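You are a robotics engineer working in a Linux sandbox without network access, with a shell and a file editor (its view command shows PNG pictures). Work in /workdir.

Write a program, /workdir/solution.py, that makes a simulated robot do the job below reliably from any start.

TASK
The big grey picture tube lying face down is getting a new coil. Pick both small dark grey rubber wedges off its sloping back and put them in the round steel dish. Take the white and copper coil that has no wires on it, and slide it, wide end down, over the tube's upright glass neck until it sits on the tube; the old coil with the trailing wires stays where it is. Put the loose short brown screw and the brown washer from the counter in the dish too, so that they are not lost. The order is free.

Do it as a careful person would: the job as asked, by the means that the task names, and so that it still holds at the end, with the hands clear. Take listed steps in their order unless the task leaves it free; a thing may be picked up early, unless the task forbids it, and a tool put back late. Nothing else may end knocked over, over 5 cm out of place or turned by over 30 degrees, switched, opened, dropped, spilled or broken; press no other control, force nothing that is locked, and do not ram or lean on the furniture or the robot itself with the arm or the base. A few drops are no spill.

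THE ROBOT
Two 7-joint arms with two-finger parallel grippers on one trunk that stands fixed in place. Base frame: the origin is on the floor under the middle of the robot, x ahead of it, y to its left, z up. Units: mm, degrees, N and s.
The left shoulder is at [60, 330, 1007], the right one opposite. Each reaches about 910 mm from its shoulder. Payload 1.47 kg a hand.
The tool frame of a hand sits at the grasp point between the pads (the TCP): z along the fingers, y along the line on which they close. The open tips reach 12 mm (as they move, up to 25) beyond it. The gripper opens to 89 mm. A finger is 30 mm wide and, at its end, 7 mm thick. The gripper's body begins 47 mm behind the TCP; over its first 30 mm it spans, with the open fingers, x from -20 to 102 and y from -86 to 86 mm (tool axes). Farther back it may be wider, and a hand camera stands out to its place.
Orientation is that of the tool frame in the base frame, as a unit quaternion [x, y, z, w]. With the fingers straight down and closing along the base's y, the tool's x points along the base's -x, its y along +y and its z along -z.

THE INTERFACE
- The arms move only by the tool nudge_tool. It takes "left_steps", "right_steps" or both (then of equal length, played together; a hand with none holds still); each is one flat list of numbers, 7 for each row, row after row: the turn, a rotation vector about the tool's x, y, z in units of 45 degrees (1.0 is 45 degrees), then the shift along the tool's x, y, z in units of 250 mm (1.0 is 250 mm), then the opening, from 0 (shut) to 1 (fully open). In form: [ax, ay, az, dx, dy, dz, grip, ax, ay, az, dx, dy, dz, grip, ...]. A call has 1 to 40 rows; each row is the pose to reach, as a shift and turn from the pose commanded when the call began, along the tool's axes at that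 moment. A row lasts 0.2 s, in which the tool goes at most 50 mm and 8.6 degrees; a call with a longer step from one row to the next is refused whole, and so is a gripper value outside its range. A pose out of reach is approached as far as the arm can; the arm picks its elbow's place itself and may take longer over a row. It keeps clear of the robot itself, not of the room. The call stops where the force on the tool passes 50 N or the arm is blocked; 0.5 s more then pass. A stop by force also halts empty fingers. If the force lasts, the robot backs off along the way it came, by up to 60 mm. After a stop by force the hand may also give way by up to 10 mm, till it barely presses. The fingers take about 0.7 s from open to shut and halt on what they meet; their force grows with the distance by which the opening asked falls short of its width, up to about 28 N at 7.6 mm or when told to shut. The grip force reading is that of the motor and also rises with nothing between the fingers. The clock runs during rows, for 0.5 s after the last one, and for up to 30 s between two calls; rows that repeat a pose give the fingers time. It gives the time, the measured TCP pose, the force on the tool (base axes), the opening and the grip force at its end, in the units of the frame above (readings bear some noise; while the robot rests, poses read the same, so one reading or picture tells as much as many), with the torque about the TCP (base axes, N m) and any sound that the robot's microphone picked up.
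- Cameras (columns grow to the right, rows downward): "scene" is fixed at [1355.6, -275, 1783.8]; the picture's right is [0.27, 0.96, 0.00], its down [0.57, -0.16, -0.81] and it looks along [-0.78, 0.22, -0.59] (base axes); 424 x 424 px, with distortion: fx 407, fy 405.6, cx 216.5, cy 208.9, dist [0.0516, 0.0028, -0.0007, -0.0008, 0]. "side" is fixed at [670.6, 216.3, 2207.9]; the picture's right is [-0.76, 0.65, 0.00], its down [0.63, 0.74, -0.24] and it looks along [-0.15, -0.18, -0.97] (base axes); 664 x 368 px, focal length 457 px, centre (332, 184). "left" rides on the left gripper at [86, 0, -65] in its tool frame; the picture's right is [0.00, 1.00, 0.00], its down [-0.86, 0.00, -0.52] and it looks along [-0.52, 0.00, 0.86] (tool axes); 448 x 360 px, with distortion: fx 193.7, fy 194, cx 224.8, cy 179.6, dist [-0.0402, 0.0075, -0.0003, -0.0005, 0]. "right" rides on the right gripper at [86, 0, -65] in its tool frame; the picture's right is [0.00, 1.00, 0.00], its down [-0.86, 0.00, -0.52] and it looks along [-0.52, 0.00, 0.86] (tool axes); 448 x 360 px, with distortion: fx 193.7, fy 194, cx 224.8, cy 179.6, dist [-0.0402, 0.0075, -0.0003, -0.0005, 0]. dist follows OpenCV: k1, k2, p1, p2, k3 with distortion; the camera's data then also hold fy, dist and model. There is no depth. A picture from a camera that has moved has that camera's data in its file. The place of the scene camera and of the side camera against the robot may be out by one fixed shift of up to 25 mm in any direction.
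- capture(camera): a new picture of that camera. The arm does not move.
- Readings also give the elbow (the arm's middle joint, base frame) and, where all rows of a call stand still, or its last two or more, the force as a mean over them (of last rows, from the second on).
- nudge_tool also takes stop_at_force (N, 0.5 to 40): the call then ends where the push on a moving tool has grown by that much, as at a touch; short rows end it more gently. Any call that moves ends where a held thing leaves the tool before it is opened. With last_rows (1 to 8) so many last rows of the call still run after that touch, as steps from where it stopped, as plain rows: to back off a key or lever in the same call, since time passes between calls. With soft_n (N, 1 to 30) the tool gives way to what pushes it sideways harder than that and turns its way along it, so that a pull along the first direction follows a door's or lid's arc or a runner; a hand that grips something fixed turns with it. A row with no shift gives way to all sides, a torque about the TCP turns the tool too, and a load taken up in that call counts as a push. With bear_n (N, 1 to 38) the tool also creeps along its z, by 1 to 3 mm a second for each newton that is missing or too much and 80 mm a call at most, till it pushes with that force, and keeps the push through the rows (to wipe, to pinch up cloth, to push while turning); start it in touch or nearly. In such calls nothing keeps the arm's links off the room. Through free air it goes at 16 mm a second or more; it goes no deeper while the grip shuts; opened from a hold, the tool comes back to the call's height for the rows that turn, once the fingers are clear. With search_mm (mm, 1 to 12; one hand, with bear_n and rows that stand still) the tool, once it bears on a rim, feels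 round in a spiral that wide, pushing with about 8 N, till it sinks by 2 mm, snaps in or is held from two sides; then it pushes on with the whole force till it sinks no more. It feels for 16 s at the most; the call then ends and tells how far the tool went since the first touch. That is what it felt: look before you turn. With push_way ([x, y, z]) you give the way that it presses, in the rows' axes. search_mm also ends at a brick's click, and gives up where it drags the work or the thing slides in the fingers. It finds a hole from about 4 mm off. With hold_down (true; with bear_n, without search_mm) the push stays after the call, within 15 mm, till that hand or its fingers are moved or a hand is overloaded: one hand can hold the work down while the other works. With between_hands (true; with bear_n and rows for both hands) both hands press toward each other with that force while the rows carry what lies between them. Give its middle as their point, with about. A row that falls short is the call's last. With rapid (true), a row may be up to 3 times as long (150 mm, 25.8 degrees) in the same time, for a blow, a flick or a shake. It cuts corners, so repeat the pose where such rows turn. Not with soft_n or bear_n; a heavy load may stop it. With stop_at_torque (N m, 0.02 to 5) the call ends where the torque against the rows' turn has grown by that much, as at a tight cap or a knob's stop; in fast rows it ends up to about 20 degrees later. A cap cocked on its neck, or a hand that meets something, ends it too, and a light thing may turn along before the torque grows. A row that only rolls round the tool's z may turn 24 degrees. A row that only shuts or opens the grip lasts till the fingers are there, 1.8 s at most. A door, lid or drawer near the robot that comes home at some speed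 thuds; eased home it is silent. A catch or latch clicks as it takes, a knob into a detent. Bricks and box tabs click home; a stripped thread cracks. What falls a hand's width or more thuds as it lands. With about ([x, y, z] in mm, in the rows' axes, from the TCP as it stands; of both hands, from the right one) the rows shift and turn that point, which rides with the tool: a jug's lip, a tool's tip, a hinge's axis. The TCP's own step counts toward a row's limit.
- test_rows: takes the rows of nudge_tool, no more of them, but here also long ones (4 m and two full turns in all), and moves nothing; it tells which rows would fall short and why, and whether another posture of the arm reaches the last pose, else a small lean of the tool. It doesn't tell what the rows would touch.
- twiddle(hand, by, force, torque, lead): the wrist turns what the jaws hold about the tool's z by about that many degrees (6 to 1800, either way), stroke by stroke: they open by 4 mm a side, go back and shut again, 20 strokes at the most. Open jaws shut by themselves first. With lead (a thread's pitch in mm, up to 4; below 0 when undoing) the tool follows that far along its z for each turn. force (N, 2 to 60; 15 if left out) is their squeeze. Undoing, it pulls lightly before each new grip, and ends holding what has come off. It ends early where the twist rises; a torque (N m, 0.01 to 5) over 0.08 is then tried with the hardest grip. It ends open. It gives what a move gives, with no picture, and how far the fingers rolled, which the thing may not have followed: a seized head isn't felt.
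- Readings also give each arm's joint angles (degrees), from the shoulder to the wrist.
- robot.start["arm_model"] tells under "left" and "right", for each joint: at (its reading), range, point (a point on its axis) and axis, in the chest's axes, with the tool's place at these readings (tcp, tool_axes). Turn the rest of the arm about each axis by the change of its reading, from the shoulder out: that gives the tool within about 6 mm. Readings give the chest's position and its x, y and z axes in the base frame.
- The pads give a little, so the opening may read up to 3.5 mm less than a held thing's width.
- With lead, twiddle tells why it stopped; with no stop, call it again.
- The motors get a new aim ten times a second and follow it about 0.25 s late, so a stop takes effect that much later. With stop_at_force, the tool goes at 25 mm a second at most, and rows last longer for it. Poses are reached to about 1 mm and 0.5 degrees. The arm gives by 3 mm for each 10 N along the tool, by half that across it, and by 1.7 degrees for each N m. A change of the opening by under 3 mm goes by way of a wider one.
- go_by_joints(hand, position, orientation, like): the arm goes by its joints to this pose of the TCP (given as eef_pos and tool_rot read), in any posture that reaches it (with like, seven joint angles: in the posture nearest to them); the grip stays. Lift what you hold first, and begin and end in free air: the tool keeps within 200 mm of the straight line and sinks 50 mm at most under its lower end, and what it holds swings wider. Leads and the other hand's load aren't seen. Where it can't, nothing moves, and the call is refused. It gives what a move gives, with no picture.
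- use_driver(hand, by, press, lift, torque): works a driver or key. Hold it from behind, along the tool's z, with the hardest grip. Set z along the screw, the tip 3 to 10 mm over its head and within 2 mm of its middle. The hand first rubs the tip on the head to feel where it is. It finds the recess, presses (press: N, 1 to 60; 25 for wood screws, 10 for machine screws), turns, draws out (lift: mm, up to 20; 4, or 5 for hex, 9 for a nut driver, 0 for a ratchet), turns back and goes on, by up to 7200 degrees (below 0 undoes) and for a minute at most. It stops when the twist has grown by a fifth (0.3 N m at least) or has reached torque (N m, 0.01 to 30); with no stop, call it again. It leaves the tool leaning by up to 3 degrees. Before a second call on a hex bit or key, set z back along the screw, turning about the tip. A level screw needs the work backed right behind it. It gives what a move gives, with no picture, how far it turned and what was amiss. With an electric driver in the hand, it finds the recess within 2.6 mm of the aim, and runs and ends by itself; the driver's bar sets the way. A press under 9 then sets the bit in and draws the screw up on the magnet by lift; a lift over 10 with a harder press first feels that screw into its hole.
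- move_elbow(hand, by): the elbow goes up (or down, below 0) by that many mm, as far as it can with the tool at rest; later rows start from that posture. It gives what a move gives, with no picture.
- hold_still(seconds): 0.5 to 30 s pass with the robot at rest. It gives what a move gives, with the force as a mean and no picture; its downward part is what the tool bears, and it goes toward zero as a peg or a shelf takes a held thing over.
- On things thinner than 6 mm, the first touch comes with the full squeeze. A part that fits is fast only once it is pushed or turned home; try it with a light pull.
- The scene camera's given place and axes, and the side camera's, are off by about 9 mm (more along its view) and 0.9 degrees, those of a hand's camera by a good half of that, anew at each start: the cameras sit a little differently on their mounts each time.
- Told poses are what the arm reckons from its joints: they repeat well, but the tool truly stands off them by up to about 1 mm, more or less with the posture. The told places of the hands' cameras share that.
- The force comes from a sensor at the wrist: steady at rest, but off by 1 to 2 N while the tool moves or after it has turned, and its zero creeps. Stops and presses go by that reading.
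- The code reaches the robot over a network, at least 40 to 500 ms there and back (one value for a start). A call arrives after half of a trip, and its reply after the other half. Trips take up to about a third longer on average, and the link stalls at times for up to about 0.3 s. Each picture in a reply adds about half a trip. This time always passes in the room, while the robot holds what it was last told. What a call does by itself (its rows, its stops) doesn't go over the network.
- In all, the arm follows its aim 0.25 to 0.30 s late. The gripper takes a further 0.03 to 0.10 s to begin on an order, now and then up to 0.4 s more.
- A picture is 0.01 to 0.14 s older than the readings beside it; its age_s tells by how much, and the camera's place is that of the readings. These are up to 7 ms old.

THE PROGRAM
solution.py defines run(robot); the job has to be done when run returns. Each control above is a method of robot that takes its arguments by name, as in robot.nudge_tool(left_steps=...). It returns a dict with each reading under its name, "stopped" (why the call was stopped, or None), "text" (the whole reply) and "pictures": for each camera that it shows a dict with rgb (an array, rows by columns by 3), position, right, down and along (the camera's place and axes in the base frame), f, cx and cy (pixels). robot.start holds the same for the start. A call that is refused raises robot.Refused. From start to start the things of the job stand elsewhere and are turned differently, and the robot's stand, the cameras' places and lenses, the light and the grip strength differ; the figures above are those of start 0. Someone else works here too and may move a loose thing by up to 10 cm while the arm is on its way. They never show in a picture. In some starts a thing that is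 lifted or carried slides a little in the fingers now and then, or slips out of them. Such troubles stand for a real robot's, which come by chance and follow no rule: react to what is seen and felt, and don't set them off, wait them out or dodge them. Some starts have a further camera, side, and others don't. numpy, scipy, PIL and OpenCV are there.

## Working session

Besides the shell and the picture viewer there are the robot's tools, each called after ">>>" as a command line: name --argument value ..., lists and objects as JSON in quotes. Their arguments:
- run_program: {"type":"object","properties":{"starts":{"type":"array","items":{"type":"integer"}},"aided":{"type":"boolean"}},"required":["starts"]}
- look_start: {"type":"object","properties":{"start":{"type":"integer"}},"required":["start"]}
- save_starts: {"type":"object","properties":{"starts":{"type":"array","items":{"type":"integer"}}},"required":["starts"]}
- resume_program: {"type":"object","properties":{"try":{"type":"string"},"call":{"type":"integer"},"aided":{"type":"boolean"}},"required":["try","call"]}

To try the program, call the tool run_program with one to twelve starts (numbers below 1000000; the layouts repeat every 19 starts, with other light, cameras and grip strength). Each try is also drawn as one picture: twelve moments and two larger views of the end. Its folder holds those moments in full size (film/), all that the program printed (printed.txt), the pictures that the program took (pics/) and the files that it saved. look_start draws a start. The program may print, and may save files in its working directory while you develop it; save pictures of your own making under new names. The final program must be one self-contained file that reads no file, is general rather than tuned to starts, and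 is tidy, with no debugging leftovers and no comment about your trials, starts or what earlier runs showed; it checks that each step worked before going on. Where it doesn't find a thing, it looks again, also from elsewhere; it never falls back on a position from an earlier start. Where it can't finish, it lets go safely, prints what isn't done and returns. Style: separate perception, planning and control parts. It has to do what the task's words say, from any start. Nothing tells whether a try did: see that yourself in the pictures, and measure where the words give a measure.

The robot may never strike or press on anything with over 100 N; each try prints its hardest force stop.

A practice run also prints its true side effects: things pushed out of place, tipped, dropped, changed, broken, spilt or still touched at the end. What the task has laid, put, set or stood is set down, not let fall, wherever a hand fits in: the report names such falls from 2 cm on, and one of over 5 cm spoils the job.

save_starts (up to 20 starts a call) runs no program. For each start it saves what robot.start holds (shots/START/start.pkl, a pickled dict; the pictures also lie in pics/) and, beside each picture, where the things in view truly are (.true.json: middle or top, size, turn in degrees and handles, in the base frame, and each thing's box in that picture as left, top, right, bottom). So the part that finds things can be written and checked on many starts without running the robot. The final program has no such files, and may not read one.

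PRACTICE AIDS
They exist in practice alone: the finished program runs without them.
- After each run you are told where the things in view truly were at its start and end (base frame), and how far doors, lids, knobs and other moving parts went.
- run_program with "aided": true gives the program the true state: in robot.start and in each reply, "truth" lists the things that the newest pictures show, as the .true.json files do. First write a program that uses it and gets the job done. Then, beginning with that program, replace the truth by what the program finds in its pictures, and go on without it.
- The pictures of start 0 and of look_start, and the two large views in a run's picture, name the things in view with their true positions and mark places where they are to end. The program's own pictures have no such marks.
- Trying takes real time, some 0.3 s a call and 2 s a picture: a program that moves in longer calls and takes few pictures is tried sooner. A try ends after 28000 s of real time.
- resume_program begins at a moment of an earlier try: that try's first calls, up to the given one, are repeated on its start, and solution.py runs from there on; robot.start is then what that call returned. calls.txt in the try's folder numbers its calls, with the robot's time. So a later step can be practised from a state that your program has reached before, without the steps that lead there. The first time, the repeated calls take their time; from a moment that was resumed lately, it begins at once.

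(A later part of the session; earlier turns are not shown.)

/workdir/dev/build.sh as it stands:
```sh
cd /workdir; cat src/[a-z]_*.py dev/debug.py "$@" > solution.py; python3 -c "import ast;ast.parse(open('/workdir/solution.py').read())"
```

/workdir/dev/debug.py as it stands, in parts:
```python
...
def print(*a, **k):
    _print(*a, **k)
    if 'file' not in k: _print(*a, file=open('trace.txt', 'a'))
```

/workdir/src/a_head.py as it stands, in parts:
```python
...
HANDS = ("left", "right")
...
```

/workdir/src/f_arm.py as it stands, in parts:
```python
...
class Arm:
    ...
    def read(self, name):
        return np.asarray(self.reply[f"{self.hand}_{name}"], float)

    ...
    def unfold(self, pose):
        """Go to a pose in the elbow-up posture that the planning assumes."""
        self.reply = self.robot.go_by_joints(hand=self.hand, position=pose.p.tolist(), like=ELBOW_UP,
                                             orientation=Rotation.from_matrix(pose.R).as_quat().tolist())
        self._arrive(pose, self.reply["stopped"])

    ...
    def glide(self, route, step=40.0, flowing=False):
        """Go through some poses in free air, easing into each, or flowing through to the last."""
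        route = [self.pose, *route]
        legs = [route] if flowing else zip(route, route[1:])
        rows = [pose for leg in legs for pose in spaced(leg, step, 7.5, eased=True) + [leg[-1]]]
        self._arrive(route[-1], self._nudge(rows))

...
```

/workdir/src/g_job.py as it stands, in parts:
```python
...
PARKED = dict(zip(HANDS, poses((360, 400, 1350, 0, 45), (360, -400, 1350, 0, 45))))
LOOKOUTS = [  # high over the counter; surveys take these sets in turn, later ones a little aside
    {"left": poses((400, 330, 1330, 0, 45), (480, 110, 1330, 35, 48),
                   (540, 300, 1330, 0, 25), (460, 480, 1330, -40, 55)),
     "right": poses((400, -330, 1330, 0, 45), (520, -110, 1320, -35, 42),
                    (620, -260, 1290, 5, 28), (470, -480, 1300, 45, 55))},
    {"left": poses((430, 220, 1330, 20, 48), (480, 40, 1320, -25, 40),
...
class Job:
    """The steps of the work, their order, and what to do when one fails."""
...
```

>>> run_program --starts '[69,70,71,72,73,74,75,76,77,78,79,80]'

```text
start 69: the program ran to its end; ended at 309 s after 145 calls; force stops 0; side effects: none; picture: runs/044_start69/film.png
truly, at the start (base frame, mm): rubber wedge middle [623.0, 277.0, 1050.0], turned 163.0 degrees; steel parts dish middle [633.0, -117.0, 921.0], turned 118.0 degrees; rubber wedge middle [676.0, 166.0, 1052.0], turned -112.0 degrees; spare yoke middle [891.0, -97.0, 955.0], turned 0.0 degrees; picture tube middle [737.0, 246.0, 1066.0], turned -90.0 degrees; tube screw middle [717.0, -308.0, 911.0], turned 137.0 degrees; tube washer middle [582.0, -354.0, 901.0], turned -142.0 degrees; lid middle [690.0, -555.0, 1110.0], turned -90.0 degrees
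truly, at the end (base frame, mm): rubber wedge middle [603.0, -96.0, 921.0], turned 142.0 degrees; steel parts dish middle [633.0, -117.0, 921.0], turned 118.0 degrees; rubber wedge middle [661.0, -128.0, 920.0], turned -166.0 degrees; spare yoke middle [710.0, 249.0, 1110.0], turned 9.0 degrees; picture tube middle [737.0, 246.0, 1066.0], turned -90.0 degrees; tube screw middle [645.0, -95.0, 925.0], turned -173.0 degrees; tube washer middle [617.0, -141.0, 915.0], turned -119.0 degrees; lid middle [690.0, -555.0, 1110.0], turned -90.0 degrees
truly, parts that move: kitchen scale tare button slides from 0 (shut) to 2 (open) mm: -0 at the start, -0 to -0 on the way, -0 at the end
Done: the coil sits on the tube; the wedges, the screw and the washer are in the dish.

start 70: the program ran to its end; ended at 318 s after 150 calls; force stops 0; side effects: none; picture: runs/044_start70/film.png
truly, at the start (base frame, mm): rubber wedge middle [623.0, 277.0, 1050.0], turned 163.0 degrees; steel parts dish middle [566.0, -233.0, 921.0], turned -58.0 degrees; rubber wedge middle [676.0, 166.0, 1052.0], turned -112.0 degrees; spare yoke middle [837.0, -160.0, 955.0], turned 107.0 degrees; picture tube middle [737.0, 246.0, 1066.0], turned -90.0 degrees; tube screw middle [622.0, -384.0, 911.0], turned 50.0 degrees; tube washer middle [690.0, -130.0, 901.0], turned -3.0 degrees; lid middle [690.0, -555.0, 1110.0], turned -90.0 degrees
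truly, at the end (base frame, mm): rubber wedge middle [545.0, -223.0, 921.0], turned 131.0 degrees; steel parts dish middle [566.0, -233.0, 921.0], turned -58.0 degrees; rubber wedge middle [592.0, -233.0, 920.0], turned -170.0 degrees; spare yoke middle [710.0, 250.0, 1110.0], turned 118.0 degrees; picture tube middle [737.0, 246.0, 1066.0], turned -90.0 degrees; tube screw middle [579.0, -206.0, 925.0], turned 66.0 degrees; tube washer middle [550.0, -257.0, 915.0], turned -8.0 degrees; lid middle [690.0, -555.0, 1110.0], turned -90.0 degrees
truly, parts that move: kitchen scale tare button slides from 0 (shut) to 2 (open) mm: -0 at the start, -0 to -0 on the way, -0 at the end
Done: the coil sits on the tube; the wedges, the screw and the washer are in the dish.

start 71: the program ran to its end; ended at 431 s after 193 calls; force stops 0; side effects: none; picture: runs/044_start71/film.png
truly, at the start (base frame, mm): rubber wedge middle [573.0, 277.0, 1050.0], turned 163.0 degrees; steel parts dish middle [486.0, -153.0, 921.0], turned 170.0 degrees; rubber wedge middle [626.0, 166.0, 1052.0], turned -112.0 degrees; spare yoke middle [764.0, -154.0, 955.0], turned 164.0 degrees; picture tube middle [687.0, 246.0, 1066.0], turned -90.0 degrees; tube screw middle [614.0, -350.0, 911.0], turned 105.0 degrees; tube washer middle [493.0, -474.0, 901.0], turned 137.0 degrees; lid middle [640.0, -555.0, 1110.0], turned -90.0 degrees; enamel mug middle [520.0, -555.0, 940.0], turned -180.0 degrees
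truly, at the end (base frame, mm): rubber wedge middle [515.0, -154.0, 921.0], turned 133.0 degrees; steel parts dish middle [486.0, -153.0, 921.0], turned 170.0 degrees; rubber wedge middle [460.0, -169.0, 920.0], turned -158.0 degrees; spare yoke middle [660.0, 249.0, 1110.0], turned 165.0 degrees; picture tube middle [687.0, 246.0, 1066.0], turned -90.0 degrees; tube screw middle [490.0, -179.0, 925.0], turned 154.0 degrees; tube washer middle [462.0, -141.0, 915.0], turned -142.0 degrees; lid middle [640.0, -555.0, 1110.0], turned -90.0 degrees
truly, parts that move: kitchen scale tare button slides from 0 (shut) to 2 (open) mm: -0 at the start, -0 to -0 on the way, -0 at the end
Setback: the coil slipped out of the fingers.
Setback: the screw or washer slipped out of the fingers.
Done: the coil sits on the tube; the wedges, the screw and the washer are in the dish.

start 72: the program ran to its end; ended at 301 s after 127 calls; force stops 0; side effects: none; picture: runs/044_start72/film.png
truly, at the start (base frame, mm): rubber wedge middle [573.0, 277.0, 1050.0], turned 163.0 degrees; steel parts dish middle [510.0, -124.0, 921.0], turned -178.0 degrees; rubber wedge middle [626.0, 166.0, 1052.0], turned -112.0 degrees; spare yoke middle [721.0, -106.0, 955.0], turned -74.0 degrees; picture tube middle [687.0, 246.0, 1066.0], turned -90.0 degrees; tube screw middle [543.0, -339.0, 911.0], turned -136.0 degrees; tube washer middle [499.0, -479.0, 901.0], turned -178.0 degrees; lid middle [640.0, -555.0, 1110.0], turned -90.0 degrees; enamel mug middle [520.0, -555.0, 940.0], turned -180.0 degrees
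truly, at the end (base frame, mm): rubber wedge middle [538.0, -125.0, 921.0], turned 137.0 degrees; steel parts dish middle [510.0, -124.0, 921.0], turned -178.0 degrees; rubber wedge middle [488.0, -138.0, 920.0], turned -156.0 degrees; spare yoke middle [660.0, 250.0, 1110.0], turned -60.0 degrees; picture tube middle [687.0, 246.0, 1066.0], turned -90.0 degrees; tube screw middle [515.0, -103.0, 925.0], turned -108.0 degrees; tube washer middle [487.0, -112.0, 915.0], turned 101.0 degrees; lid middle [640.0, -555.0, 1110.0], turned -90.0 degrees
truly, parts that move: kitchen scale tare button slides from 0 (shut) to 2 (open) mm: -0 at the start, -0 to -0 on the way, -0 at the end
Done: the coil sits on the tube; the wedges, the screw and the washer are in the dish.

start 73: the program ran to its end; ended at 379 s after 169 calls; force stops 0; side effects: none; picture: runs/044_start73/film.png
truly, at the start (base frame, mm): rubber wedge middle [573.0, 227.0, 1050.0], turned 163.0 degrees; steel parts dish middle [505.0, -166.0, 921.0], turned 29.0 degrees; rubber wedge middle [626.0, 116.0, 1052.0], turned -112.0 degrees; spare yoke middle [720.0, -195.0, 955.0], turned -101.0 degrees; picture tube middle [687.0, 196.0, 1066.0], turned -90.0 degrees; tube screw middle [582.0, -436.0, 911.0], turned -121.0 degrees; tube washer middle [498.0, -357.0, 901.0], turned 59.0 degrees; degaussing lead middle [725.0, 233.0, 1006.0]; lid middle [640.0, -605.0, 1110.0], turned -90.0 degrees
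truly, at the end (base frame, mm): rubber wedge middle [533.0, -165.0, 921.0], turned 134.0 degrees; steel parts dish middle [505.0, -166.0, 921.0], turned 29.0 degrees; rubber wedge middle [485.0, -180.0, 920.0], turned -161.0 degrees; spare yoke middle [660.0, 200.0, 1110.0], turned -91.0 degrees; picture tube middle [687.0, 196.0, 1066.0], turned -90.0 degrees; tube screw middle [517.0, -193.0, 921.0], turned 51.0 degrees; tube washer middle [482.0, -153.0, 915.0], turned 87.0 degrees; lid middle [640.0, -605.0, 1110.0], turned -90.0 degrees
Setback: the screw or washer slipped out of the fingers.
Done: the coil sits on the tube; the wedges, the screw and the washer are in the dish.

start 74: the program ran to its end; ended at 351 s after 150 calls; force stops 0; side effects: none; picture: runs/044_start74/film.png
truly, at the start (base frame, mm): rubber wedge middle [573.0, 327.0, 1050.0], turned 163.0 degrees; steel parts dish middle [518.0, -63.0, 921.0], turned 109.0 degrees; rubber wedge middle [626.0, 216.0, 1052.0], turned -112.0 degrees; spare yoke middle [852.0, -130.0, 955.0], turned -177.0 degrees; picture tube middle [687.0, 296.0, 1066.0], turned -90.0 degrees; tube screw middle [690.0, -358.0, 911.0], turned 33.0 degrees; tube washer middle [461.0, -204.0, 901.0], turned 146.0 degrees; lid middle [640.0, -505.0, 1110.0], turned -90.0 degrees; enamel mug middle [520.0, -505.0, 940.0], turned -180.0 degrees; kettle lid middle [528.0, -655.0, 1037.0], turned 180.0 degrees; water bottle middle [640.0, -505.0, 1006.0], turned -90.0 degrees
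truly, at the end (base frame, mm): rubber wedge middle [541.0, -56.0, 921.0], turned 141.0 degrees; steel parts dish middle [518.0, -63.0, 921.0], turned 109.0 degrees; rubber wedge middle [495.0, -83.0, 920.0], turned -177.0 degrees; spare yoke middle [660.0, 300.0, 1110.0], turned -137.0 degrees; picture tube middle [687.0, 296.0, 1066.0], turned -90.0 degrees; tube screw middle [532.0, -89.0, 925.0], turned 72.0 degrees; tube washer middle [504.0, -40.0, 915.0], turned 103.0 degrees; lid middle [640.0, -505.0, 1110.0], turned -90.0 degrees; kettle lid middle [528.0, -655.0, 1037.0], turned 180.0 degrees
truly, parts that move: kitchen scale tare button slides from 0 (shut) to 2 (open) mm: -0 at the start, -0 to -0 on the way, -0 at the end
Done: the coil sits on the tube; the wedges, the screw and the washer are in the dish.

start 75: the program ran to its end; ended at 308 s after 137 calls; force stops 0; side effects: none; picture: runs/044_start75/film.png
truly, at the start (base frame, mm): rubber wedge middle [623.0, 277.0, 1050.0], turned 163.0 degrees; steel parts dish middle [555.0, -127.0, 921.0], turned -153.0 degrees; rubber wedge middle [676.0, 166.0, 1052.0], turned -112.0 degrees; spare yoke middle [788.0, -197.0, 955.0], turned -56.0 degrees; picture tube middle [737.0, 246.0, 1066.0], turned -90.0 degrees; tube screw middle [587.0, -438.0, 911.0], turned -56.0 degrees; tube washer middle [646.0, -327.0, 901.0], turned 98.0 degrees; lid middle [690.0, -555.0, 1110.0], turned -90.0 degrees
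truly, at the end (base frame, mm): rubber wedge middle [584.0, -128.0, 921.0], turned 139.0 degrees; steel parts dish middle [555.0, -127.0, 921.0], turned -153.0 degrees; rubber wedge middle [529.0, -130.0, 920.0], turned -157.0 degrees; spare yoke middle [710.0, 250.0, 1110.0], turned -27.0 degrees; picture tube middle [737.0, 246.0, 1066.0], turned -90.0 degrees; tube screw middle [557.0, -155.0, 925.0], turned -108.0 degrees; tube washer middle [555.0, -103.0, 915.0], turned 130.0 degrees; lid middle [690.0, -555.0, 1110.0], turned -90.0 degrees
truly, parts that move: kitchen scale tare button slides from 0 (shut) to 2 (open) mm: -0 at the start, -0 to -0 on the way, -0 at the end
Done: the coil sits on the tube; the wedges, the screw and the washer are in the dish.

start 76: the program ran to its end; ended at 288 s after 127 calls; force stops 0; side effects: none; picture: runs/044_start76/film.png
truly, at the start (base frame, mm): rubber wedge middle [573.0, 277.0, 1050.0], turned 163.0 degrees; steel parts dish middle [619.0, -139.0, 921.0], turned -92.0 degrees; rubber wedge middle [626.0, 166.0, 1052.0], turned -112.0 degrees; spare yoke middle [817.0, -90.0, 955.0], turned -86.0 degrees; picture tube middle [687.0, 246.0, 1066.0], turned -90.0 degrees; tube screw middle [636.0, -439.0, 911.0], turned -169.0 degrees; tube washer middle [483.0, -455.0, 901.0], turned -43.0 degrees; degaussing lead middle [725.0, 283.0, 1006.0]; lid middle [640.0, -555.0, 1110.0], turned -90.0 degrees; enamel mug middle [520.0, -555.0, 940.0], turned -180.0 degrees
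truly, at the end (base frame, mm): rubber wedge middle [647.0, -140.0, 921.0], turned 138.0 degrees; steel parts dish middle [619.0, -139.0, 921.0], turned -92.0 degrees; rubber wedge middle [597.0, -153.0, 920.0], turned -163.0 degrees; spare yoke middle [660.0, 250.0, 1110.0], turned -80.0 degrees; picture tube middle [687.0, 246.0, 1066.0], turned -90.0 degrees; tube screw middle [621.0, -172.0, 925.0], turned -19.0 degrees; tube washer middle [609.0, -127.0, 915.0], turned -22.0 degrees; lid middle [640.0, -555.0, 1110.0], turned -90.0 degrees
truly, parts that move: kitchen scale tare button slides from 0 (shut) to 2 (open) mm: -0 at the start, -0 to -0 on the way, -0 at the end
Done: the coil sits on the tube; the wedges, the screw and the washer are in the dish.

start 77: the program ran to its end; ended at 432 s after 200 calls; force stops 0; side effects: none; picture: runs/044_start77/film.png
truly, at the start (base frame, mm): rubber wedge middle [523.0, 327.0, 1050.0], turned 163.0 degrees; steel parts dish middle [521.0, -96.0, 921.0], turned 86.0 degrees; rubber wedge middle [576.0, 216.0, 1052.0], turned -112.0 degrees; spare yoke middle [786.0, -89.0, 955.0], turned 146.0 degrees; picture tube middle [637.0, 296.0, 1066.0], turned -90.0 degrees; tube screw middle [484.0, -394.0, 911.0], turned 101.0 degrees; tube washer middle [564.0, -422.0, 901.0], turned 97.0 degrees; lid middle [590.0, -505.0, 1110.0], turned -90.0 degrees; enamel mug middle [470.0, -505.0, 940.0], turned -180.0 degrees; water bottle middle [590.0, -505.0, 1006.0], turned -90.0 degrees; kettle lid middle [478.0, -655.0, 1037.0], turned 180.0 degrees; degaussing lead middle [675.0, 333.0, 1006.0]; stove kettle middle [495.0, -655.0, 1012.0], turned 180.0 degrees
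truly, at the end (base frame, mm): rubber wedge middle [546.0, -94.0, 921.0], turned 140.0 degrees; steel parts dish middle [521.0, -96.0, 921.0], turned 86.0 degrees; rubber wedge middle [493.0, -117.0, 920.0], turned -155.0 degrees; spare yoke middle [609.0, 300.0, 1110.0], turned 160.0 degrees; picture tube middle [637.0, 296.0, 1066.0], turned -90.0 degrees; tube screw middle [508.0, -74.0, 925.0], turned -13.0 degrees; tube washer middle [519.0, -127.0, 915.0], turned 166.0 degrees; lid middle [590.0, -505.0, 1110.0], turned -90.0 degrees; kettle lid middle [478.0, -655.0, 1037.0], turned 180.0 degrees; water bottle middle [590.0, -505.0, 1006.0], turned -90.0 degrees; enamel mug middle [470.0, -505.0, 940.0], turned -180.0 degrees
truly, parts that move: kitchen scale tare button slides from 0 (shut) to 2 (open) mm: -0 at the start, -0 to -0 on the way, -0 at the end
Setback: the screw or washer slipped out of the fingers.
Setback: no coil is in sight.
Done: the coil sits on the tube; the wedges, the screw and the washer are in the dish.

start 78: the program ran to its end; ended at 294 s after 135 calls; force stops 0; side effects: none; picture: runs/044_start78/film.png
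truly, at the start (base frame, mm): rubber wedge middle [573.0, 377.0, 1050.0], turned 163.0 degrees; steel parts dish middle [501.0, -1.0, 921.0], turned 178.0 degrees; rubber wedge middle [626.0, 266.0, 1052.0], turned -112.0 degrees; spare yoke middle [721.0, -131.0, 955.0], turned 35.0 degrees; picture tube middle [687.0, 346.0, 1066.0], turned -90.0 degrees; tube screw middle [672.0, -336.0, 911.0], turned -118.0 degrees; tube washer middle [575.0, -213.0, 901.0], turned 46.0 degrees; lid middle [640.0, -455.0, 1110.0], turned -90.0 degrees; enamel mug middle [520.0, -455.0, 940.0], turned -180.0 degrees; kettle lid middle [528.0, -605.0, 1037.0], turned 180.0 degrees; water bottle middle [640.0, -455.0, 1006.0], turned -90.0 degrees; stove kettle middle [545.0, -605.0, 1012.0], turned 180.0 degrees
truly, at the end (base frame, mm): rubber wedge middle [526.0, 0.0, 921.0], turned 145.0 degrees; steel parts dish middle [501.0, -1.0, 921.0], turned 178.0 degrees; rubber wedge middle [479.0, -15.0, 920.0], turned 111.0 degrees; spare yoke middle [660.0, 350.0, 1110.0], turned 69.0 degrees; picture tube middle [687.0, 346.0, 1066.0], turned -90.0 degrees; tube screw middle [514.0, -22.0, 925.0], turned -68.0 degrees; tube washer middle [490.0, 18.0, 915.0], turned 129.0 degrees; lid middle [640.0, -455.0, 1110.0], turned -90.0 degrees; kettle lid middle [528.0, -605.0, 1037.0], turned 180.0 degrees
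Done: the coil sits on the tube; the wedges, the screw and the washer are in the dish.

start 79: the program ran to its end; ended at 408 s after 200 calls; force stops 0; side effects: none; picture: runs/044_start79/film.png
truly, at the start (base frame, mm): rubber wedge middle [623.0, 227.0, 1050.0], turned 163.0 degrees; steel parts dish middle [586.0, -299.0, 921.0], turned 67.0 degrees; rubber wedge middle [676.0, 116.0, 1052.0], turned -112.0 degrees; spare yoke middle [893.0, -213.0, 955.0], turned 108.0 degrees; picture tube middle [737.0, 196.0, 1066.0], turned -90.0 degrees; tube screw middle [572.0, -479.0, 911.0], turned -106.0 degrees; tube washer middle [700.0, -313.0, 901.0], turned 69.0 degrees; degaussing lead middle [775.0, 233.0, 1006.0]
truly, at the end (base frame, mm): rubber wedge middle [578.0, -290.0, 921.0], turned 130.0 degrees; steel parts dish middle [586.0, -299.0, 921.0], turned 67.0 degrees; rubber wedge middle [602.0, -326.0, 920.0], turned -179.0 degrees; spare yoke middle [710.0, 200.0, 1110.0], turned 127.0 degrees; picture tube middle [737.0, 196.0, 1066.0], turned -90.0 degrees; tube screw middle [610.0, -287.0, 925.0], turned -73.0 degrees; tube washer middle [623.0, -317.0, 920.0], turned 97.0 degrees
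Setback: the screw or washer slipped out of the fingers.
Setback: the screw or washer slipped out of the fingers.
Done: the coil sits on the tube; the wedges, the screw and the washer are in the dish.

start 80: the program ran to its end; ended at 396 s after 218 calls; force stops 0; side effects: none; picture: runs/044_start80/film.png
truly, at the start (base frame, mm): rubber wedge middle [573.0, 277.0, 1050.0], turned 163.0 degrees; steel parts dish middle [494.0, -238.0, 921.0], turned 60.0 degrees; rubber wedge middle [626.0, 166.0, 1052.0], turned -112.0 degrees; spare yoke middle [847.0, -127.0, 955.0], turned 158.0 degrees; picture tube middle [687.0, 246.0, 1066.0], turned -90.0 degrees; tube screw middle [631.0, -322.0, 911.0], turned 62.0 degrees; tube washer middle [561.0, -427.0, 901.0], turned -60.0 degrees; lid middle [640.0, -555.0, 1110.0], turned -90.0 degrees; enamel mug middle [520.0, -555.0, 940.0], turned -180.0 degrees
truly, at the end (base frame, mm): rubber wedge middle [522.0, -240.0, 921.0], turned 129.0 degrees; steel parts dish middle [494.0, -238.0, 921.0], turned 60.0 degrees; rubber wedge middle [472.0, -239.0, 920.0], turned -167.0 degrees; spare yoke middle [660.0, 249.0, 1110.0], turned -167.0 degrees; picture tube middle [687.0, 246.0, 1066.0], turned -90.0 degrees; tube screw middle [631.0, -322.0, 911.0], turned 62.0 degrees; tube washer middle [561.0, -427.0, 901.0], turned -60.0 degrees; lid middle [640.0, -555.0, 1110.0], turned -90.0 degrees
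Setback: the right hand did not arrive: out of reach.
Setback: the right hand did not arrive: out of reach.
Setback: the right hand did not arrive: out of reach.
Setback: the right hand did not arrive: out of reach.
Setback: the right hand did not arrive: out of reach.
Setback: the right hand did not arrive: out of reach.
Setback: the right hand did not arrive: out of reach.
Setback: the right hand did not arrive: out of reach.
Not in place: 2 x screw or washer.
```

```bash
cd /workdir && cat runs/044_start80/calls.txt | cut -c1-220 | sed -n 95,220p
```

```text
95 217.4 s nudge_tool
96 217.5 s capture
97 218.8 s nudge_tool
98 223.7 s nudge_tool
99 223.8 s capture
100 225.1 s nudge_tool
101 225.2 s capture
102 227.4 s nudge_tool
103 227.5 s capture
104 229.8 s nudge_tool
105 235.2 s nudge_tool
106 236.3 s nudge_tool
107 238.6 s nudge_tool
108 238.7 s capture
109 242.2 s nudge_tool
110 243.2 s nudge_tool
111 247.6 s nudge_tool
112 248.7 s nudge_tool
113 252.5 s nudge_tool
114 254.0 s nudge_tool
115 256.3 s nudge_tool
116 256.4 s capture
117 259.4 s nudge_tool
118 259.5 s capture
119 261.9 s nudge_tool
120 262.0 s capture
121 264.6 s nudge_tool
122 264.7 s capture
123 266.9 s nudge_tool
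124 268.2 s nudge_tool
125 269.9 s nudge_tool
126 270.0 s capture
127 271.8 s nudge_tool
128 274.0 s nudge_tool
129 274.9 s nudge_tool
130 277.1 s nudge_tool
131 277.3 s capture
132 280.3 s nudge_tool
133 280.4 s capture
134 282.6 s nudge_tool
135 282.8 s capture
136 285.4 s nudge_tool
137 285.5 s capture
138 287.7 s nudge_tool
139 288.6 s nudge_tool
140 290.3 s nudge_tool
141 290.4 s capture
142 292.1 s nudge_tool
143 294.2 s nudge_tool
144 295.1 s nudge_tool
145 297.4 s nudge_tool
146 297.5 s capture
147 300.5 s nudge_tool
148 300.7 s capture
149 302.9 s nudge_tool
150 303.0 s capture
151 305.6 s nudge_tool
152 305.7 s capture
153 307.9 s nudge_tool
154 308.8 s nudge_tool
155 310.5 s nudge_tool
156 310.6 s capture
157 312.6 s nudge_tool
158 314.7 s nudge_tool
159 315.6 s nudge_tool
160 317.9 s nudge_tool
161 318.1 s capture
162 321.0 s nudge_tool
163 321.2 s capture
164 323.4 s nudge_tool
165 323.5 s capture
166 326.1 s nudge_tool
167 326.2 s capture
168 328.4 s nudge_tool
169 329.3 s nudge_tool
170 331.0 s nudge_tool
171 331.1 s capture
172 333.0 s nudge_tool
173 335.2 s nudge_tool
174 336.1 s nudge_tool
175 338.4 s nudge_tool
176 338.5 s capture
177 341.5 s nudge_tool
178 341.6 s capture
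179 343.8 s nudge_tool
180 344.0 s capture
181 346.6 s nudge_tool
182 346.7 s capture
183 348.9 s nudge_tool
184 349.8 s nudge_tool
185 351.5 s nudge_tool
186 351.6 s capture
187 353.2 s nudge_tool
188 355.2 s nudge_tool
189 356.1 s nudge_tool
190 358.4 s nudge_tool
191 358.5 s capture
192 361.5 s nudge_tool
193 361.7 s capture
194 363.9 s nudge_tool
195 364.0 s capture
196 366.6 s nudge_tool
197 366.7 s capture
198 368.9 s nudge_tool
199 369.8 s nudge_tool
200 371.5 s nudge_tool
201 371.6 s capture
202 373.6 s nudge_tool
203 375.8 s nudge_tool
204 376.7 s nudge_tool
205 379.0 s nudge_tool
206 379.1 s capture
207 382.1 s nudge_tool
208 382.2 s capture
209 384.4 s nudge_tool
210 384.6 s capture
211 387.2 s nudge_tool
212 387.3 s capture
213 389.5 s nudge_tool
214 390.4 s nudge_tool
215 392.1 s nudge_tool
216 392.2 s capture
217 393.8 s nudge_tool
218 395.8 s nudge_tool
```

View /workdir/runs/044_start80/film.png

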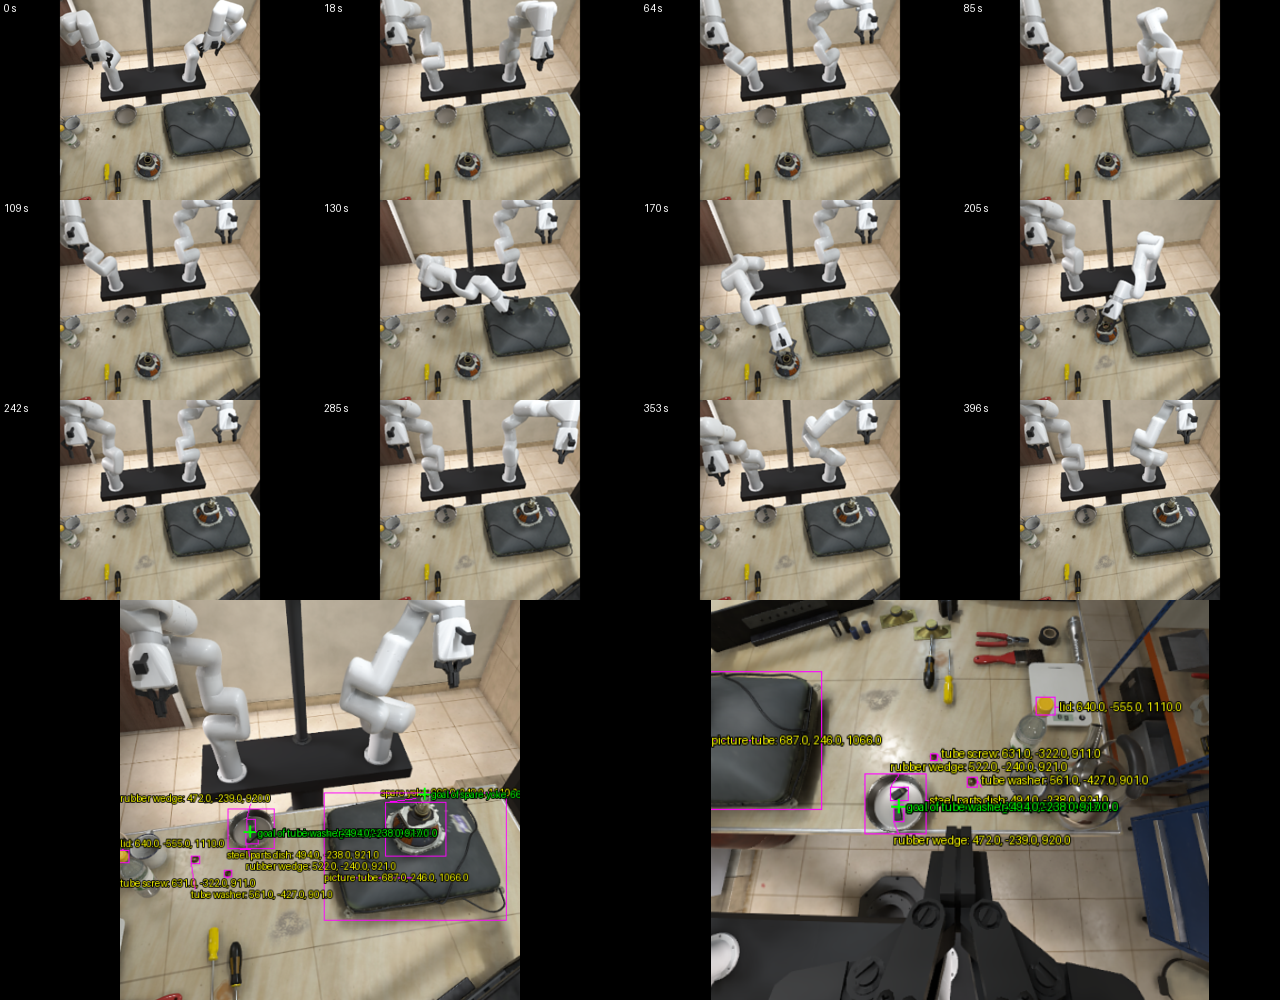

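```bash
cd /workdir && cat dev/debug.py | head -60; cat > dev/x9.py <<'EOF'

def run(robot):
    np.set_printoptions(precision=1, suppress=True, linewidth=150)
    print(robot.start["text"])
    job = Job(robot)
    arm = job.arms["right"]
    def show(tag):
        print(tag, arm.pose, arm.read("joint angles"), arm.read("elbow"), arm.reply["stopped"])
    arm.asked_opening = arm.opening
    show("start")
    for tag, goal in [("park", PARKED["right"])] + [(f"look{k}", p) for k, p in enumerate(LOOKOUTS[1]["right"])] + [("park", PARKED["right"])]:
        try:
            arm.glide([goal], 48.0)
        except Setback as s:
            print("SETBACK", s); print(arm.reply["text"])
        show(tag)
    try:
        arm.unfold(PARKED["right"])
    except Exception as s:
        print("SETBACK", s)
    print(arm.reply["text"])
    show("unfolded")
    for tag, goal in [(f"look{k}", p) for k, p in enumerate(LOOKOUTS[1]["right"])] + [("park", PARKED["right"])]:
        try:
            arm.glide([goal], 48.0)
        except Setback as s:
            print("SETBACK", s); print(arm.reply["text"])
        show(tag)
    for hand in HANDS:
        print(hand, [j["range"] for j in robot.start["arm_model"][hand]["joints"]] if "arm_model" in robot.start and "joints" in robot.start["arm_model"][hand] else robot.start.get("arm_model"))
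EOF
sh dev/build.sh dev/x9.py; sed -n 60,96p runs/044_start80/calls.txt | tr '\n' ';'
```

```text
import pickle as _pk
_n = [0]
def _look(self):
    pic = self.robot.capture(camera=self.hand)["pictures"][self.hand]
    import sys
    tag = sys._getframe(1).f_code.co_name
    _pk.dump({'pic': pic, 'rd': {k: v for k, v in self.reply.items() if k not in ('pictures', 'text')}, 'mount': self.mount, 'tint': self.tint}, open(f'snap{_n[0]:02d}_{self.hand}_{tag}.pkl', 'wb'))
    trace('snap', _n[0], tag, 't', self.reply['t']); _n[0] += 1
    view = View(self.hand, pic, self.opening)
    view.set_mount(self.mount)
    view.set_tint(self.tint)
    return view
Arm.look = _look
_finish = Job.finish
def _fin(self):
    if self.scene: _pk.dump(self.scene.__dict__ | {'grid': None, 'things': [t.__dict__ for t in self.scene.things], 'fitted': []}, open('scene.pkl', 'wb'))
    _finish(self)
Job.finish = _fin

_print = print
def print(*a, **k):
    _print(*a, **k)
    if 'file' not in k: _print(*a, file=open('trace.txt', 'a'))
60 144.4 s nudge_tool;61 145.6 s nudge_tool;62 146.7 s nudge_tool;63 149.8 s nudge_tool;64 149.9 s capture;65 151.4 s nudge_tool;66 154.8 s nudge_tool;67 155.0 s test_rows;68 155.1 s capture;69 159.8 s nudge_tool;70 159.9 s capture;71 161.1 s nudge_tool;72 164.7 s nudge_tool;73 165.8 s nudge_tool;74 167.7 s nudge_tool;75 170.4 s nudge_tool;76 170.5 s capture;77 174.6 s nudge_tool;78 177.3 s nudge_tool;79 178.4 s nudge_tool;80 179.5 s nudge_tool;81 182.7 s nudge_tool;82 186.8 s nudge_tool;83 188.1 s nudge_tool;84 193.6 s nudge_tool;85 193.7 s test_rows;86 193.8 s capture;87 198.5 s nudge_tool;88 198.6 s capture;89 199.8 s nudge_tool;90 203.4 s nudge_tool;91 204.5 s nudge_tool;92 206.2 s nudge_tool;93 208.9 s nudge_tool;94 209.1 s capture;95 217.4 s nudge_tool;96 217.5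 s capture;
```

>>> resume_program --try "044_start80" --call 110

```text
start 80: the program ran to its end; ended at 265 s after 12 calls; force stops 0; side effects: none; picture: runs/045_start80/film.png
truly, at the start (base frame, mm): rubber wedge middle [573.0, 277.0, 1050.0], turned 163.0 degrees; steel parts dish middle [494.0, -238.0, 921.0], turned 60.0 degrees; rubber wedge middle [626.0, 166.0, 1052.0], turned -112.0 degrees; spare yoke middle [847.0, -127.0, 955.0], turned 158.0 degrees; picture tube middle [687.0, 246.0, 1066.0], turned -90.0 degrees; tube screw middle [631.0, -322.0, 911.0], turned 62.0 degrees; tube washer middle [561.0, -427.0, 901.0], turned -60.0 degrees; lid middle [640.0, -555.0, 1110.0], turned -90.0 degrees; enamel mug middle [520.0, -555.0, 940.0], turned -180.0 degrees
truly, at the end (base frame, mm): rubber wedge middle [522.0, -240.0, 921.0], turned 129.0 degrees; steel parts dish middle [494.0, -238.0, 921.0], turned 60.0 degrees; rubber wedge middle [472.0, -239.0, 920.0], turned -167.0 degrees; spare yoke middle [660.0, 249.0, 1110.0], turned -167.0 degrees; picture tube middle [687.0, 246.0, 1066.0], turned -90.0 degrees; tube screw middle [631.0, -322.0, 911.0], turned 62.0 degrees; tube washer middle [561.0, -427.0, 901.0], turned -60.0 degrees; lid middle [640.0, -555.0, 1110.0], turned -90.0 degrees
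0.6255], [0.8237, 0.38, -0.4209], [-0.5663, 0.5895, -0.576], [0.7215, 0.6925, -0.0006], [-0.0009, 0.0017, 1.0]], 'slides': [False, False, False, False, False, False, False], 'tcp': [327.1, 330.2, 222.7], 'tool_axes': [[-1.0, -0.0006, -0.0009], [-0.0006, 1.0, -0.0017], [0.0009, -0.0017, -1.0]]}, 'right': {'at': [60.36, -40.18, -28.5, 99.13, -20.07, 115.99, -151.22], 'range': [[-175.0, 175.0], [-116.0, 118.0], [-175.0, 175.0], [-3.0, 181.0], [-175.0, 175.0], [-95.0, 178.0], [-175.0, 175.0]], 'point': [[60.0, -330.0, 0.0], [60.0, -330.0, 0.0], [-33.5, -494.3, 223.9], [5.7, -476.1, 253.6], [260.4, -366.7, 469.3], [260.4, -366.7, 469.3], [327.1, -330.2, 372.3]], 'axis': [[0.0, 0.0, 1.0], [-0.8692, 0.4945, 0.0], [-0.319, -0.5608, 0.764], [-0.5836, 0.7515, 0.3079], [0.7879, 0.4322, 0.4386], [-0.4807, 0.8769, -0.0006], [0.0007, -0.0003, -1.0]], 'slides': [False, False, False, False, False, False, False], 'tcp': [327.2, -330.2, 222.5], 'tool_axes': [[-1.0, 0.0009, -0.0007], [0.0009, 1.0, -0.0003], [0.0007, -0.0003, -1.0]]}}
right {'left': {'at': [87.08, -51.28, -32.65, 96.99, -30.95, 125.06, -133.79], 'range': [[-175.0, 175.0], [-116.0, 118.0], [-175.0, 175.0], [-3.0, 181.0], [-175.0, 175.0], [-95.0, 178.0], [-175.0, 175.0]], 'point': [[60.0, 330.0, 0.0], [60.0, 330.0, 0.0], [48.3, 558.3, 183.3], [78.0, 532.1, 217.8], [274.3, 385.5, 469.3], [274.3, 385.5, 469.3], [327.0, 330.5, 372.5]], 'axis': [[0.0, 0.0, -1.0], [0.9987, 0.051, 0.0], [0.0398, -0.7792, -0.6255], [0.8237, 0.38, -0.4209], [-0.5663, 0.5895, -0.576], [0.7215, 0.6925, -0.0006], [-0.0009, 0.0017, 1.0]], 'slides': [False, False, False, False, False, False, False], 'tcp': [327.1, 330.2, 222.7], 'tool_axes': [[-1.0, -0.0006, -0.0009], [-0.0006, 1.0, -0.0017], [0.0009, -0.0017, -1.0]]}, 'right': {'at': [60.36, -40.18, -28.5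, 99.13, -20.07, 115.99, -151.22], 'range': [[-175.0, 175.0], [-116.0, 118.0], [-175.0, 175.0], [-3.0, 181.0], [-175.0, 175.0], [-95.0, 178.0], [-175.0, 175.0]], 'point': [[60.0, -330.0, 0.0], [60.0, -330.0, 0.0], [-33.5, -494.3, 223.9], [5.7, -476.1, 253.6], [260.4, -366.7, 469.3], [260.4, -366.7, 469.3], [327.1, -330.2, 372.3]], 'axis': [[0.0, 0.0, 1.0], [-0.8692, 0.4945, 0.0], [-0.319, -0.5608, 0.764], [-0.5836, 0.7515, 0.3079], [0.7879, 0.4322, 0.4386], [-0.4807, 0.8769, -0.0006], [0.0007, -0.0003, -1.0]], 'slides': [False, False, False, False, False, False, False], 'tcp': [327.2, -330.2, 222.5], 'tool_axes': [[-1.0, 0.0009, -0.0007], [0.0009, 1.0, -0.0003], [0.0007, -0.0003, -1.0]]}}
```

```bash
cd /workdir && cut -c1-420 runs/045_start80/printed.txt | head -90
```

```text
t: 243.2
left_eef_pos: [360.3, 401.0, 1350.5]
left_tool_rot: [0.924, -0.002, 0.382, 0.001]
left_force: [0.5, -0.9, -0.1]
left_mean force: [0.45, -0.98, -0.12]
left_moment: [0.11, 0.04, 0.08]
left_opening: 76.4
left_grasp_force: 0.0
left_joint angles: [-9.8, -47.6, -5.6, 109.1, 7.0, 74.9, -14.6]
left_elbow: [-118.8, 304.1, 1243.1]
right_eef_pos: [361.0, -400.5, 1349.1]
right_tool_rot: [0.924, -0.001, 0.381, -0.004]
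right_force: [0.3, 0.2, -0.2]
right_mean force: [0.22, 0.2, -0.18]
right_moment: [-0.03, 0.01, -0.02]
right_opening: 45.6
right_grasp_force: 0.1
right_joint angles: [-45.5, -14.7, 8.4, 67.6, -152.7, -88.4, 152.4]
right_elbow: [49.1, -307.0, 1303.9]
right joints allow a turn about the tool's z of: [30.0, -340.0]
chest position: [-0.1, 0.0, 1007.0]
chest axes: [[1.0, 0.0, 0.0], [0.0, 1.0, 0.0], [0.0, 0.0, 1.0]]
start Pose(p=array([ 361. , -400.5, 1349.1]), azimuth=0.06882923791891007, tilt=np.float64(44.81667749266979), bank=np.float64(0.0)) [ -45.5  -14.7    8.4   67.6 -152.7  -88.4  152.4] [  49.1 -307.  1303.9] None
park Pose(p=array([ 360.2, -400.4, 1350. ]), azimuth=-0.04354373899678792, tilt=np.float64(44.666817152474486), bank=np.float64(-0.0)) [ -45.6  -14.7    8.7   67.2 -153.2  -88.6  152.4] [  49.1 -307.  1303.9] None
look0 Pose(p=array([ 430.6, -419.4, 1299.9]), azimuth=15.090974097652758, tilt=np.float64(38.29548478415029), bank=np.float64(-0.0)) [ -41.6    1.6   12.1   59.8 -154.6  -89.4  141.9] [ 111.9 -361.2 1298. ] None
SETBACK the right hand did not arrive: out of reach
t: 247.5
left_eef_pos: [360.5, 400.9, 1350.3]
left_tool_rot: [0.925, -0.002, 0.381, 0.001]
left_force: [0.1, -0.7, -0.1]
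left_moment: [0.07, 0.01, 0.08]
left_opening: 76.4
left_grasp_force: 0.1
left_joint angles: [-9.8, -47.6, -5.6, 109.1, 7.0, 74.9, -14.6]
left_elbow: [-118.8, 304.1, 1243.1]
right_eef_pos: [503.7, -400.0, 1288.0]
right_tool_rot: [0.955, 0.021, 0.297, -0.006]
right_force: [0.2, 0.5, -0.5]
right_moment: [-0.06, -0.03, -0.05]
right_opening: 45.6
right_grasp_force: 0.0
right_joint angles: [-17.6, 20.9, 9.5, 31.5, -176.5, -94.0, 169.0]
right_elbow: [208.1, -368.1, 1261.9]
right hand out of reach, approached as far as the arm can: row 4 (row 4: joint 5, 6 at its end (1 is at the shoulder); short by 38.0 mm and 6.0 degrees)
right joints allow a turn about the tool's z of: [10.0, -340.0]
chest position: [-0.1, 0.1, 1007.0]
chest axes: [[1.0, 0.0002, 0.0], [-0.0002, 1.0, 0.0], [0.0, 0.0, 1.0]]
look1 Pose(p=array([ 503.7, -400. , 1288. ]), azimuth=2.501353749626334, tilt=np.float64(34.54957306477621), bank=np.float64(-0.0)) [ -17.6   20.9    9.5   31.5 -176.5  -94.   169. ] [ 208.1 -368.1 1261.9] None
SETBACK the right hand did not arrive: out of reach
t: 248.6
left_eef_pos: [360.4, 400.7, 1350.5]
left_tool_rot: [0.924, -0.002, 0.382, 0.001]
left_force: [0.1, -0.7, 0.3]
left_moment: [0.07, 0.05, 0.07]
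left_opening: 76.4
left_grasp_force: 0.0
left_joint angles: [-9.8, -47.6, -5.6, 109.1, 7.0, 74.9, -14.6]
left_elbow: [-118.8, 304.1, 1243.1]
right_eef_pos: [506.5, -374.0, 1286.9]
right_tool_rot: [0.956, 0.021, 0.293, -0.006]
right_force: [0.5, 0.3, -0.3]
right_moment: [-0.04, 0.04, -0.01]
right_opening: 45.6
right_grasp_force: 0.2
right_joint angles: [-11.3, 19.9, 5.2, 33.0, -176.5, -93.5, 171.9]
right_elbow: [206.9, -354.0, 1265.0]
right hand out of reach, approached as far as the arm can: row 2 (row 2: joint 5, 6 at its end (1 is at the shoulder); short by 9.0 mm and 1.0 degrees)
right joints allow a turn about the tool's z of: [0.0, -340.0]
chest position: [-0.1, 0.0, 1007.0]
chest axes: [[1.0, 0.0, 0.0], [0.0, 1.0, -0.0001], [0.0, 0.0001, 1.0]]
look2 Pose(p=array([ 506.5, -374. , 1286.9]), azimuth=2.502132849756027, tilt=np.float64(34.07802695833532), bank=np.float64(-0.0)) [ -11.3   19.9    5.2   33.  -176.5  -93.5  171.9] [ 206.9 -354.  1265. ] None
look3 Pose(p=array([ 469. , -160. , 1320.8]), azimuth=39.906586403562265, tilt=np.float64(47.82457033448374), bank=np.float64(-0.0)) [   7.4    4.7    2.9   54.3 -158.2  -78.1  154.2] [ 134.9 -318.  1295. ] None
park Pose(p=array([ 360.8, -400.6, 1349.3]), azimuth=-0.1058330818692298, tilt=np.float64(45.177967098565354), bank=np.float64(0.0)) [ -28.9  -14.7   -0.6   67.4 -159.6  -86.4  156.8] [  39.  -318.9 1304. ] None
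t: 255.2
left_eef_pos: [360.4, 400.7, 1350.5]
left_tool_rot: [0.924, -0.002, 0.382, 0.001]
left_force: [0.2, -0.7, -0.2]
left_moment: [0.07, -0.01, 0.07]
left_opening: 76.4
left_grasp_force: 0.0
left_joint angles: [-9.8, -47.6, -5.6, 109.1, 6.9, 74.8, -14.6]
left_elbow: [-118.8, 304.1, 1243.1]
right_eef_pos: [360.0, -399.5, 1350.1]
right_tool_rot: [0.924, 0.0, 0.383, 0.0]
right_force: [0.3, 0.3, -0.4]
right_moment: [-0.03, -0.01, -0.02]
right_opening: 45.6
right_grasp_force: 0.1
right_joint angles: [-55.8, -15.8, 13.6, 68.3, -148.3, -89.5, 149.1]
right_elbow: [52.8, -297.8, 1303.0]
```

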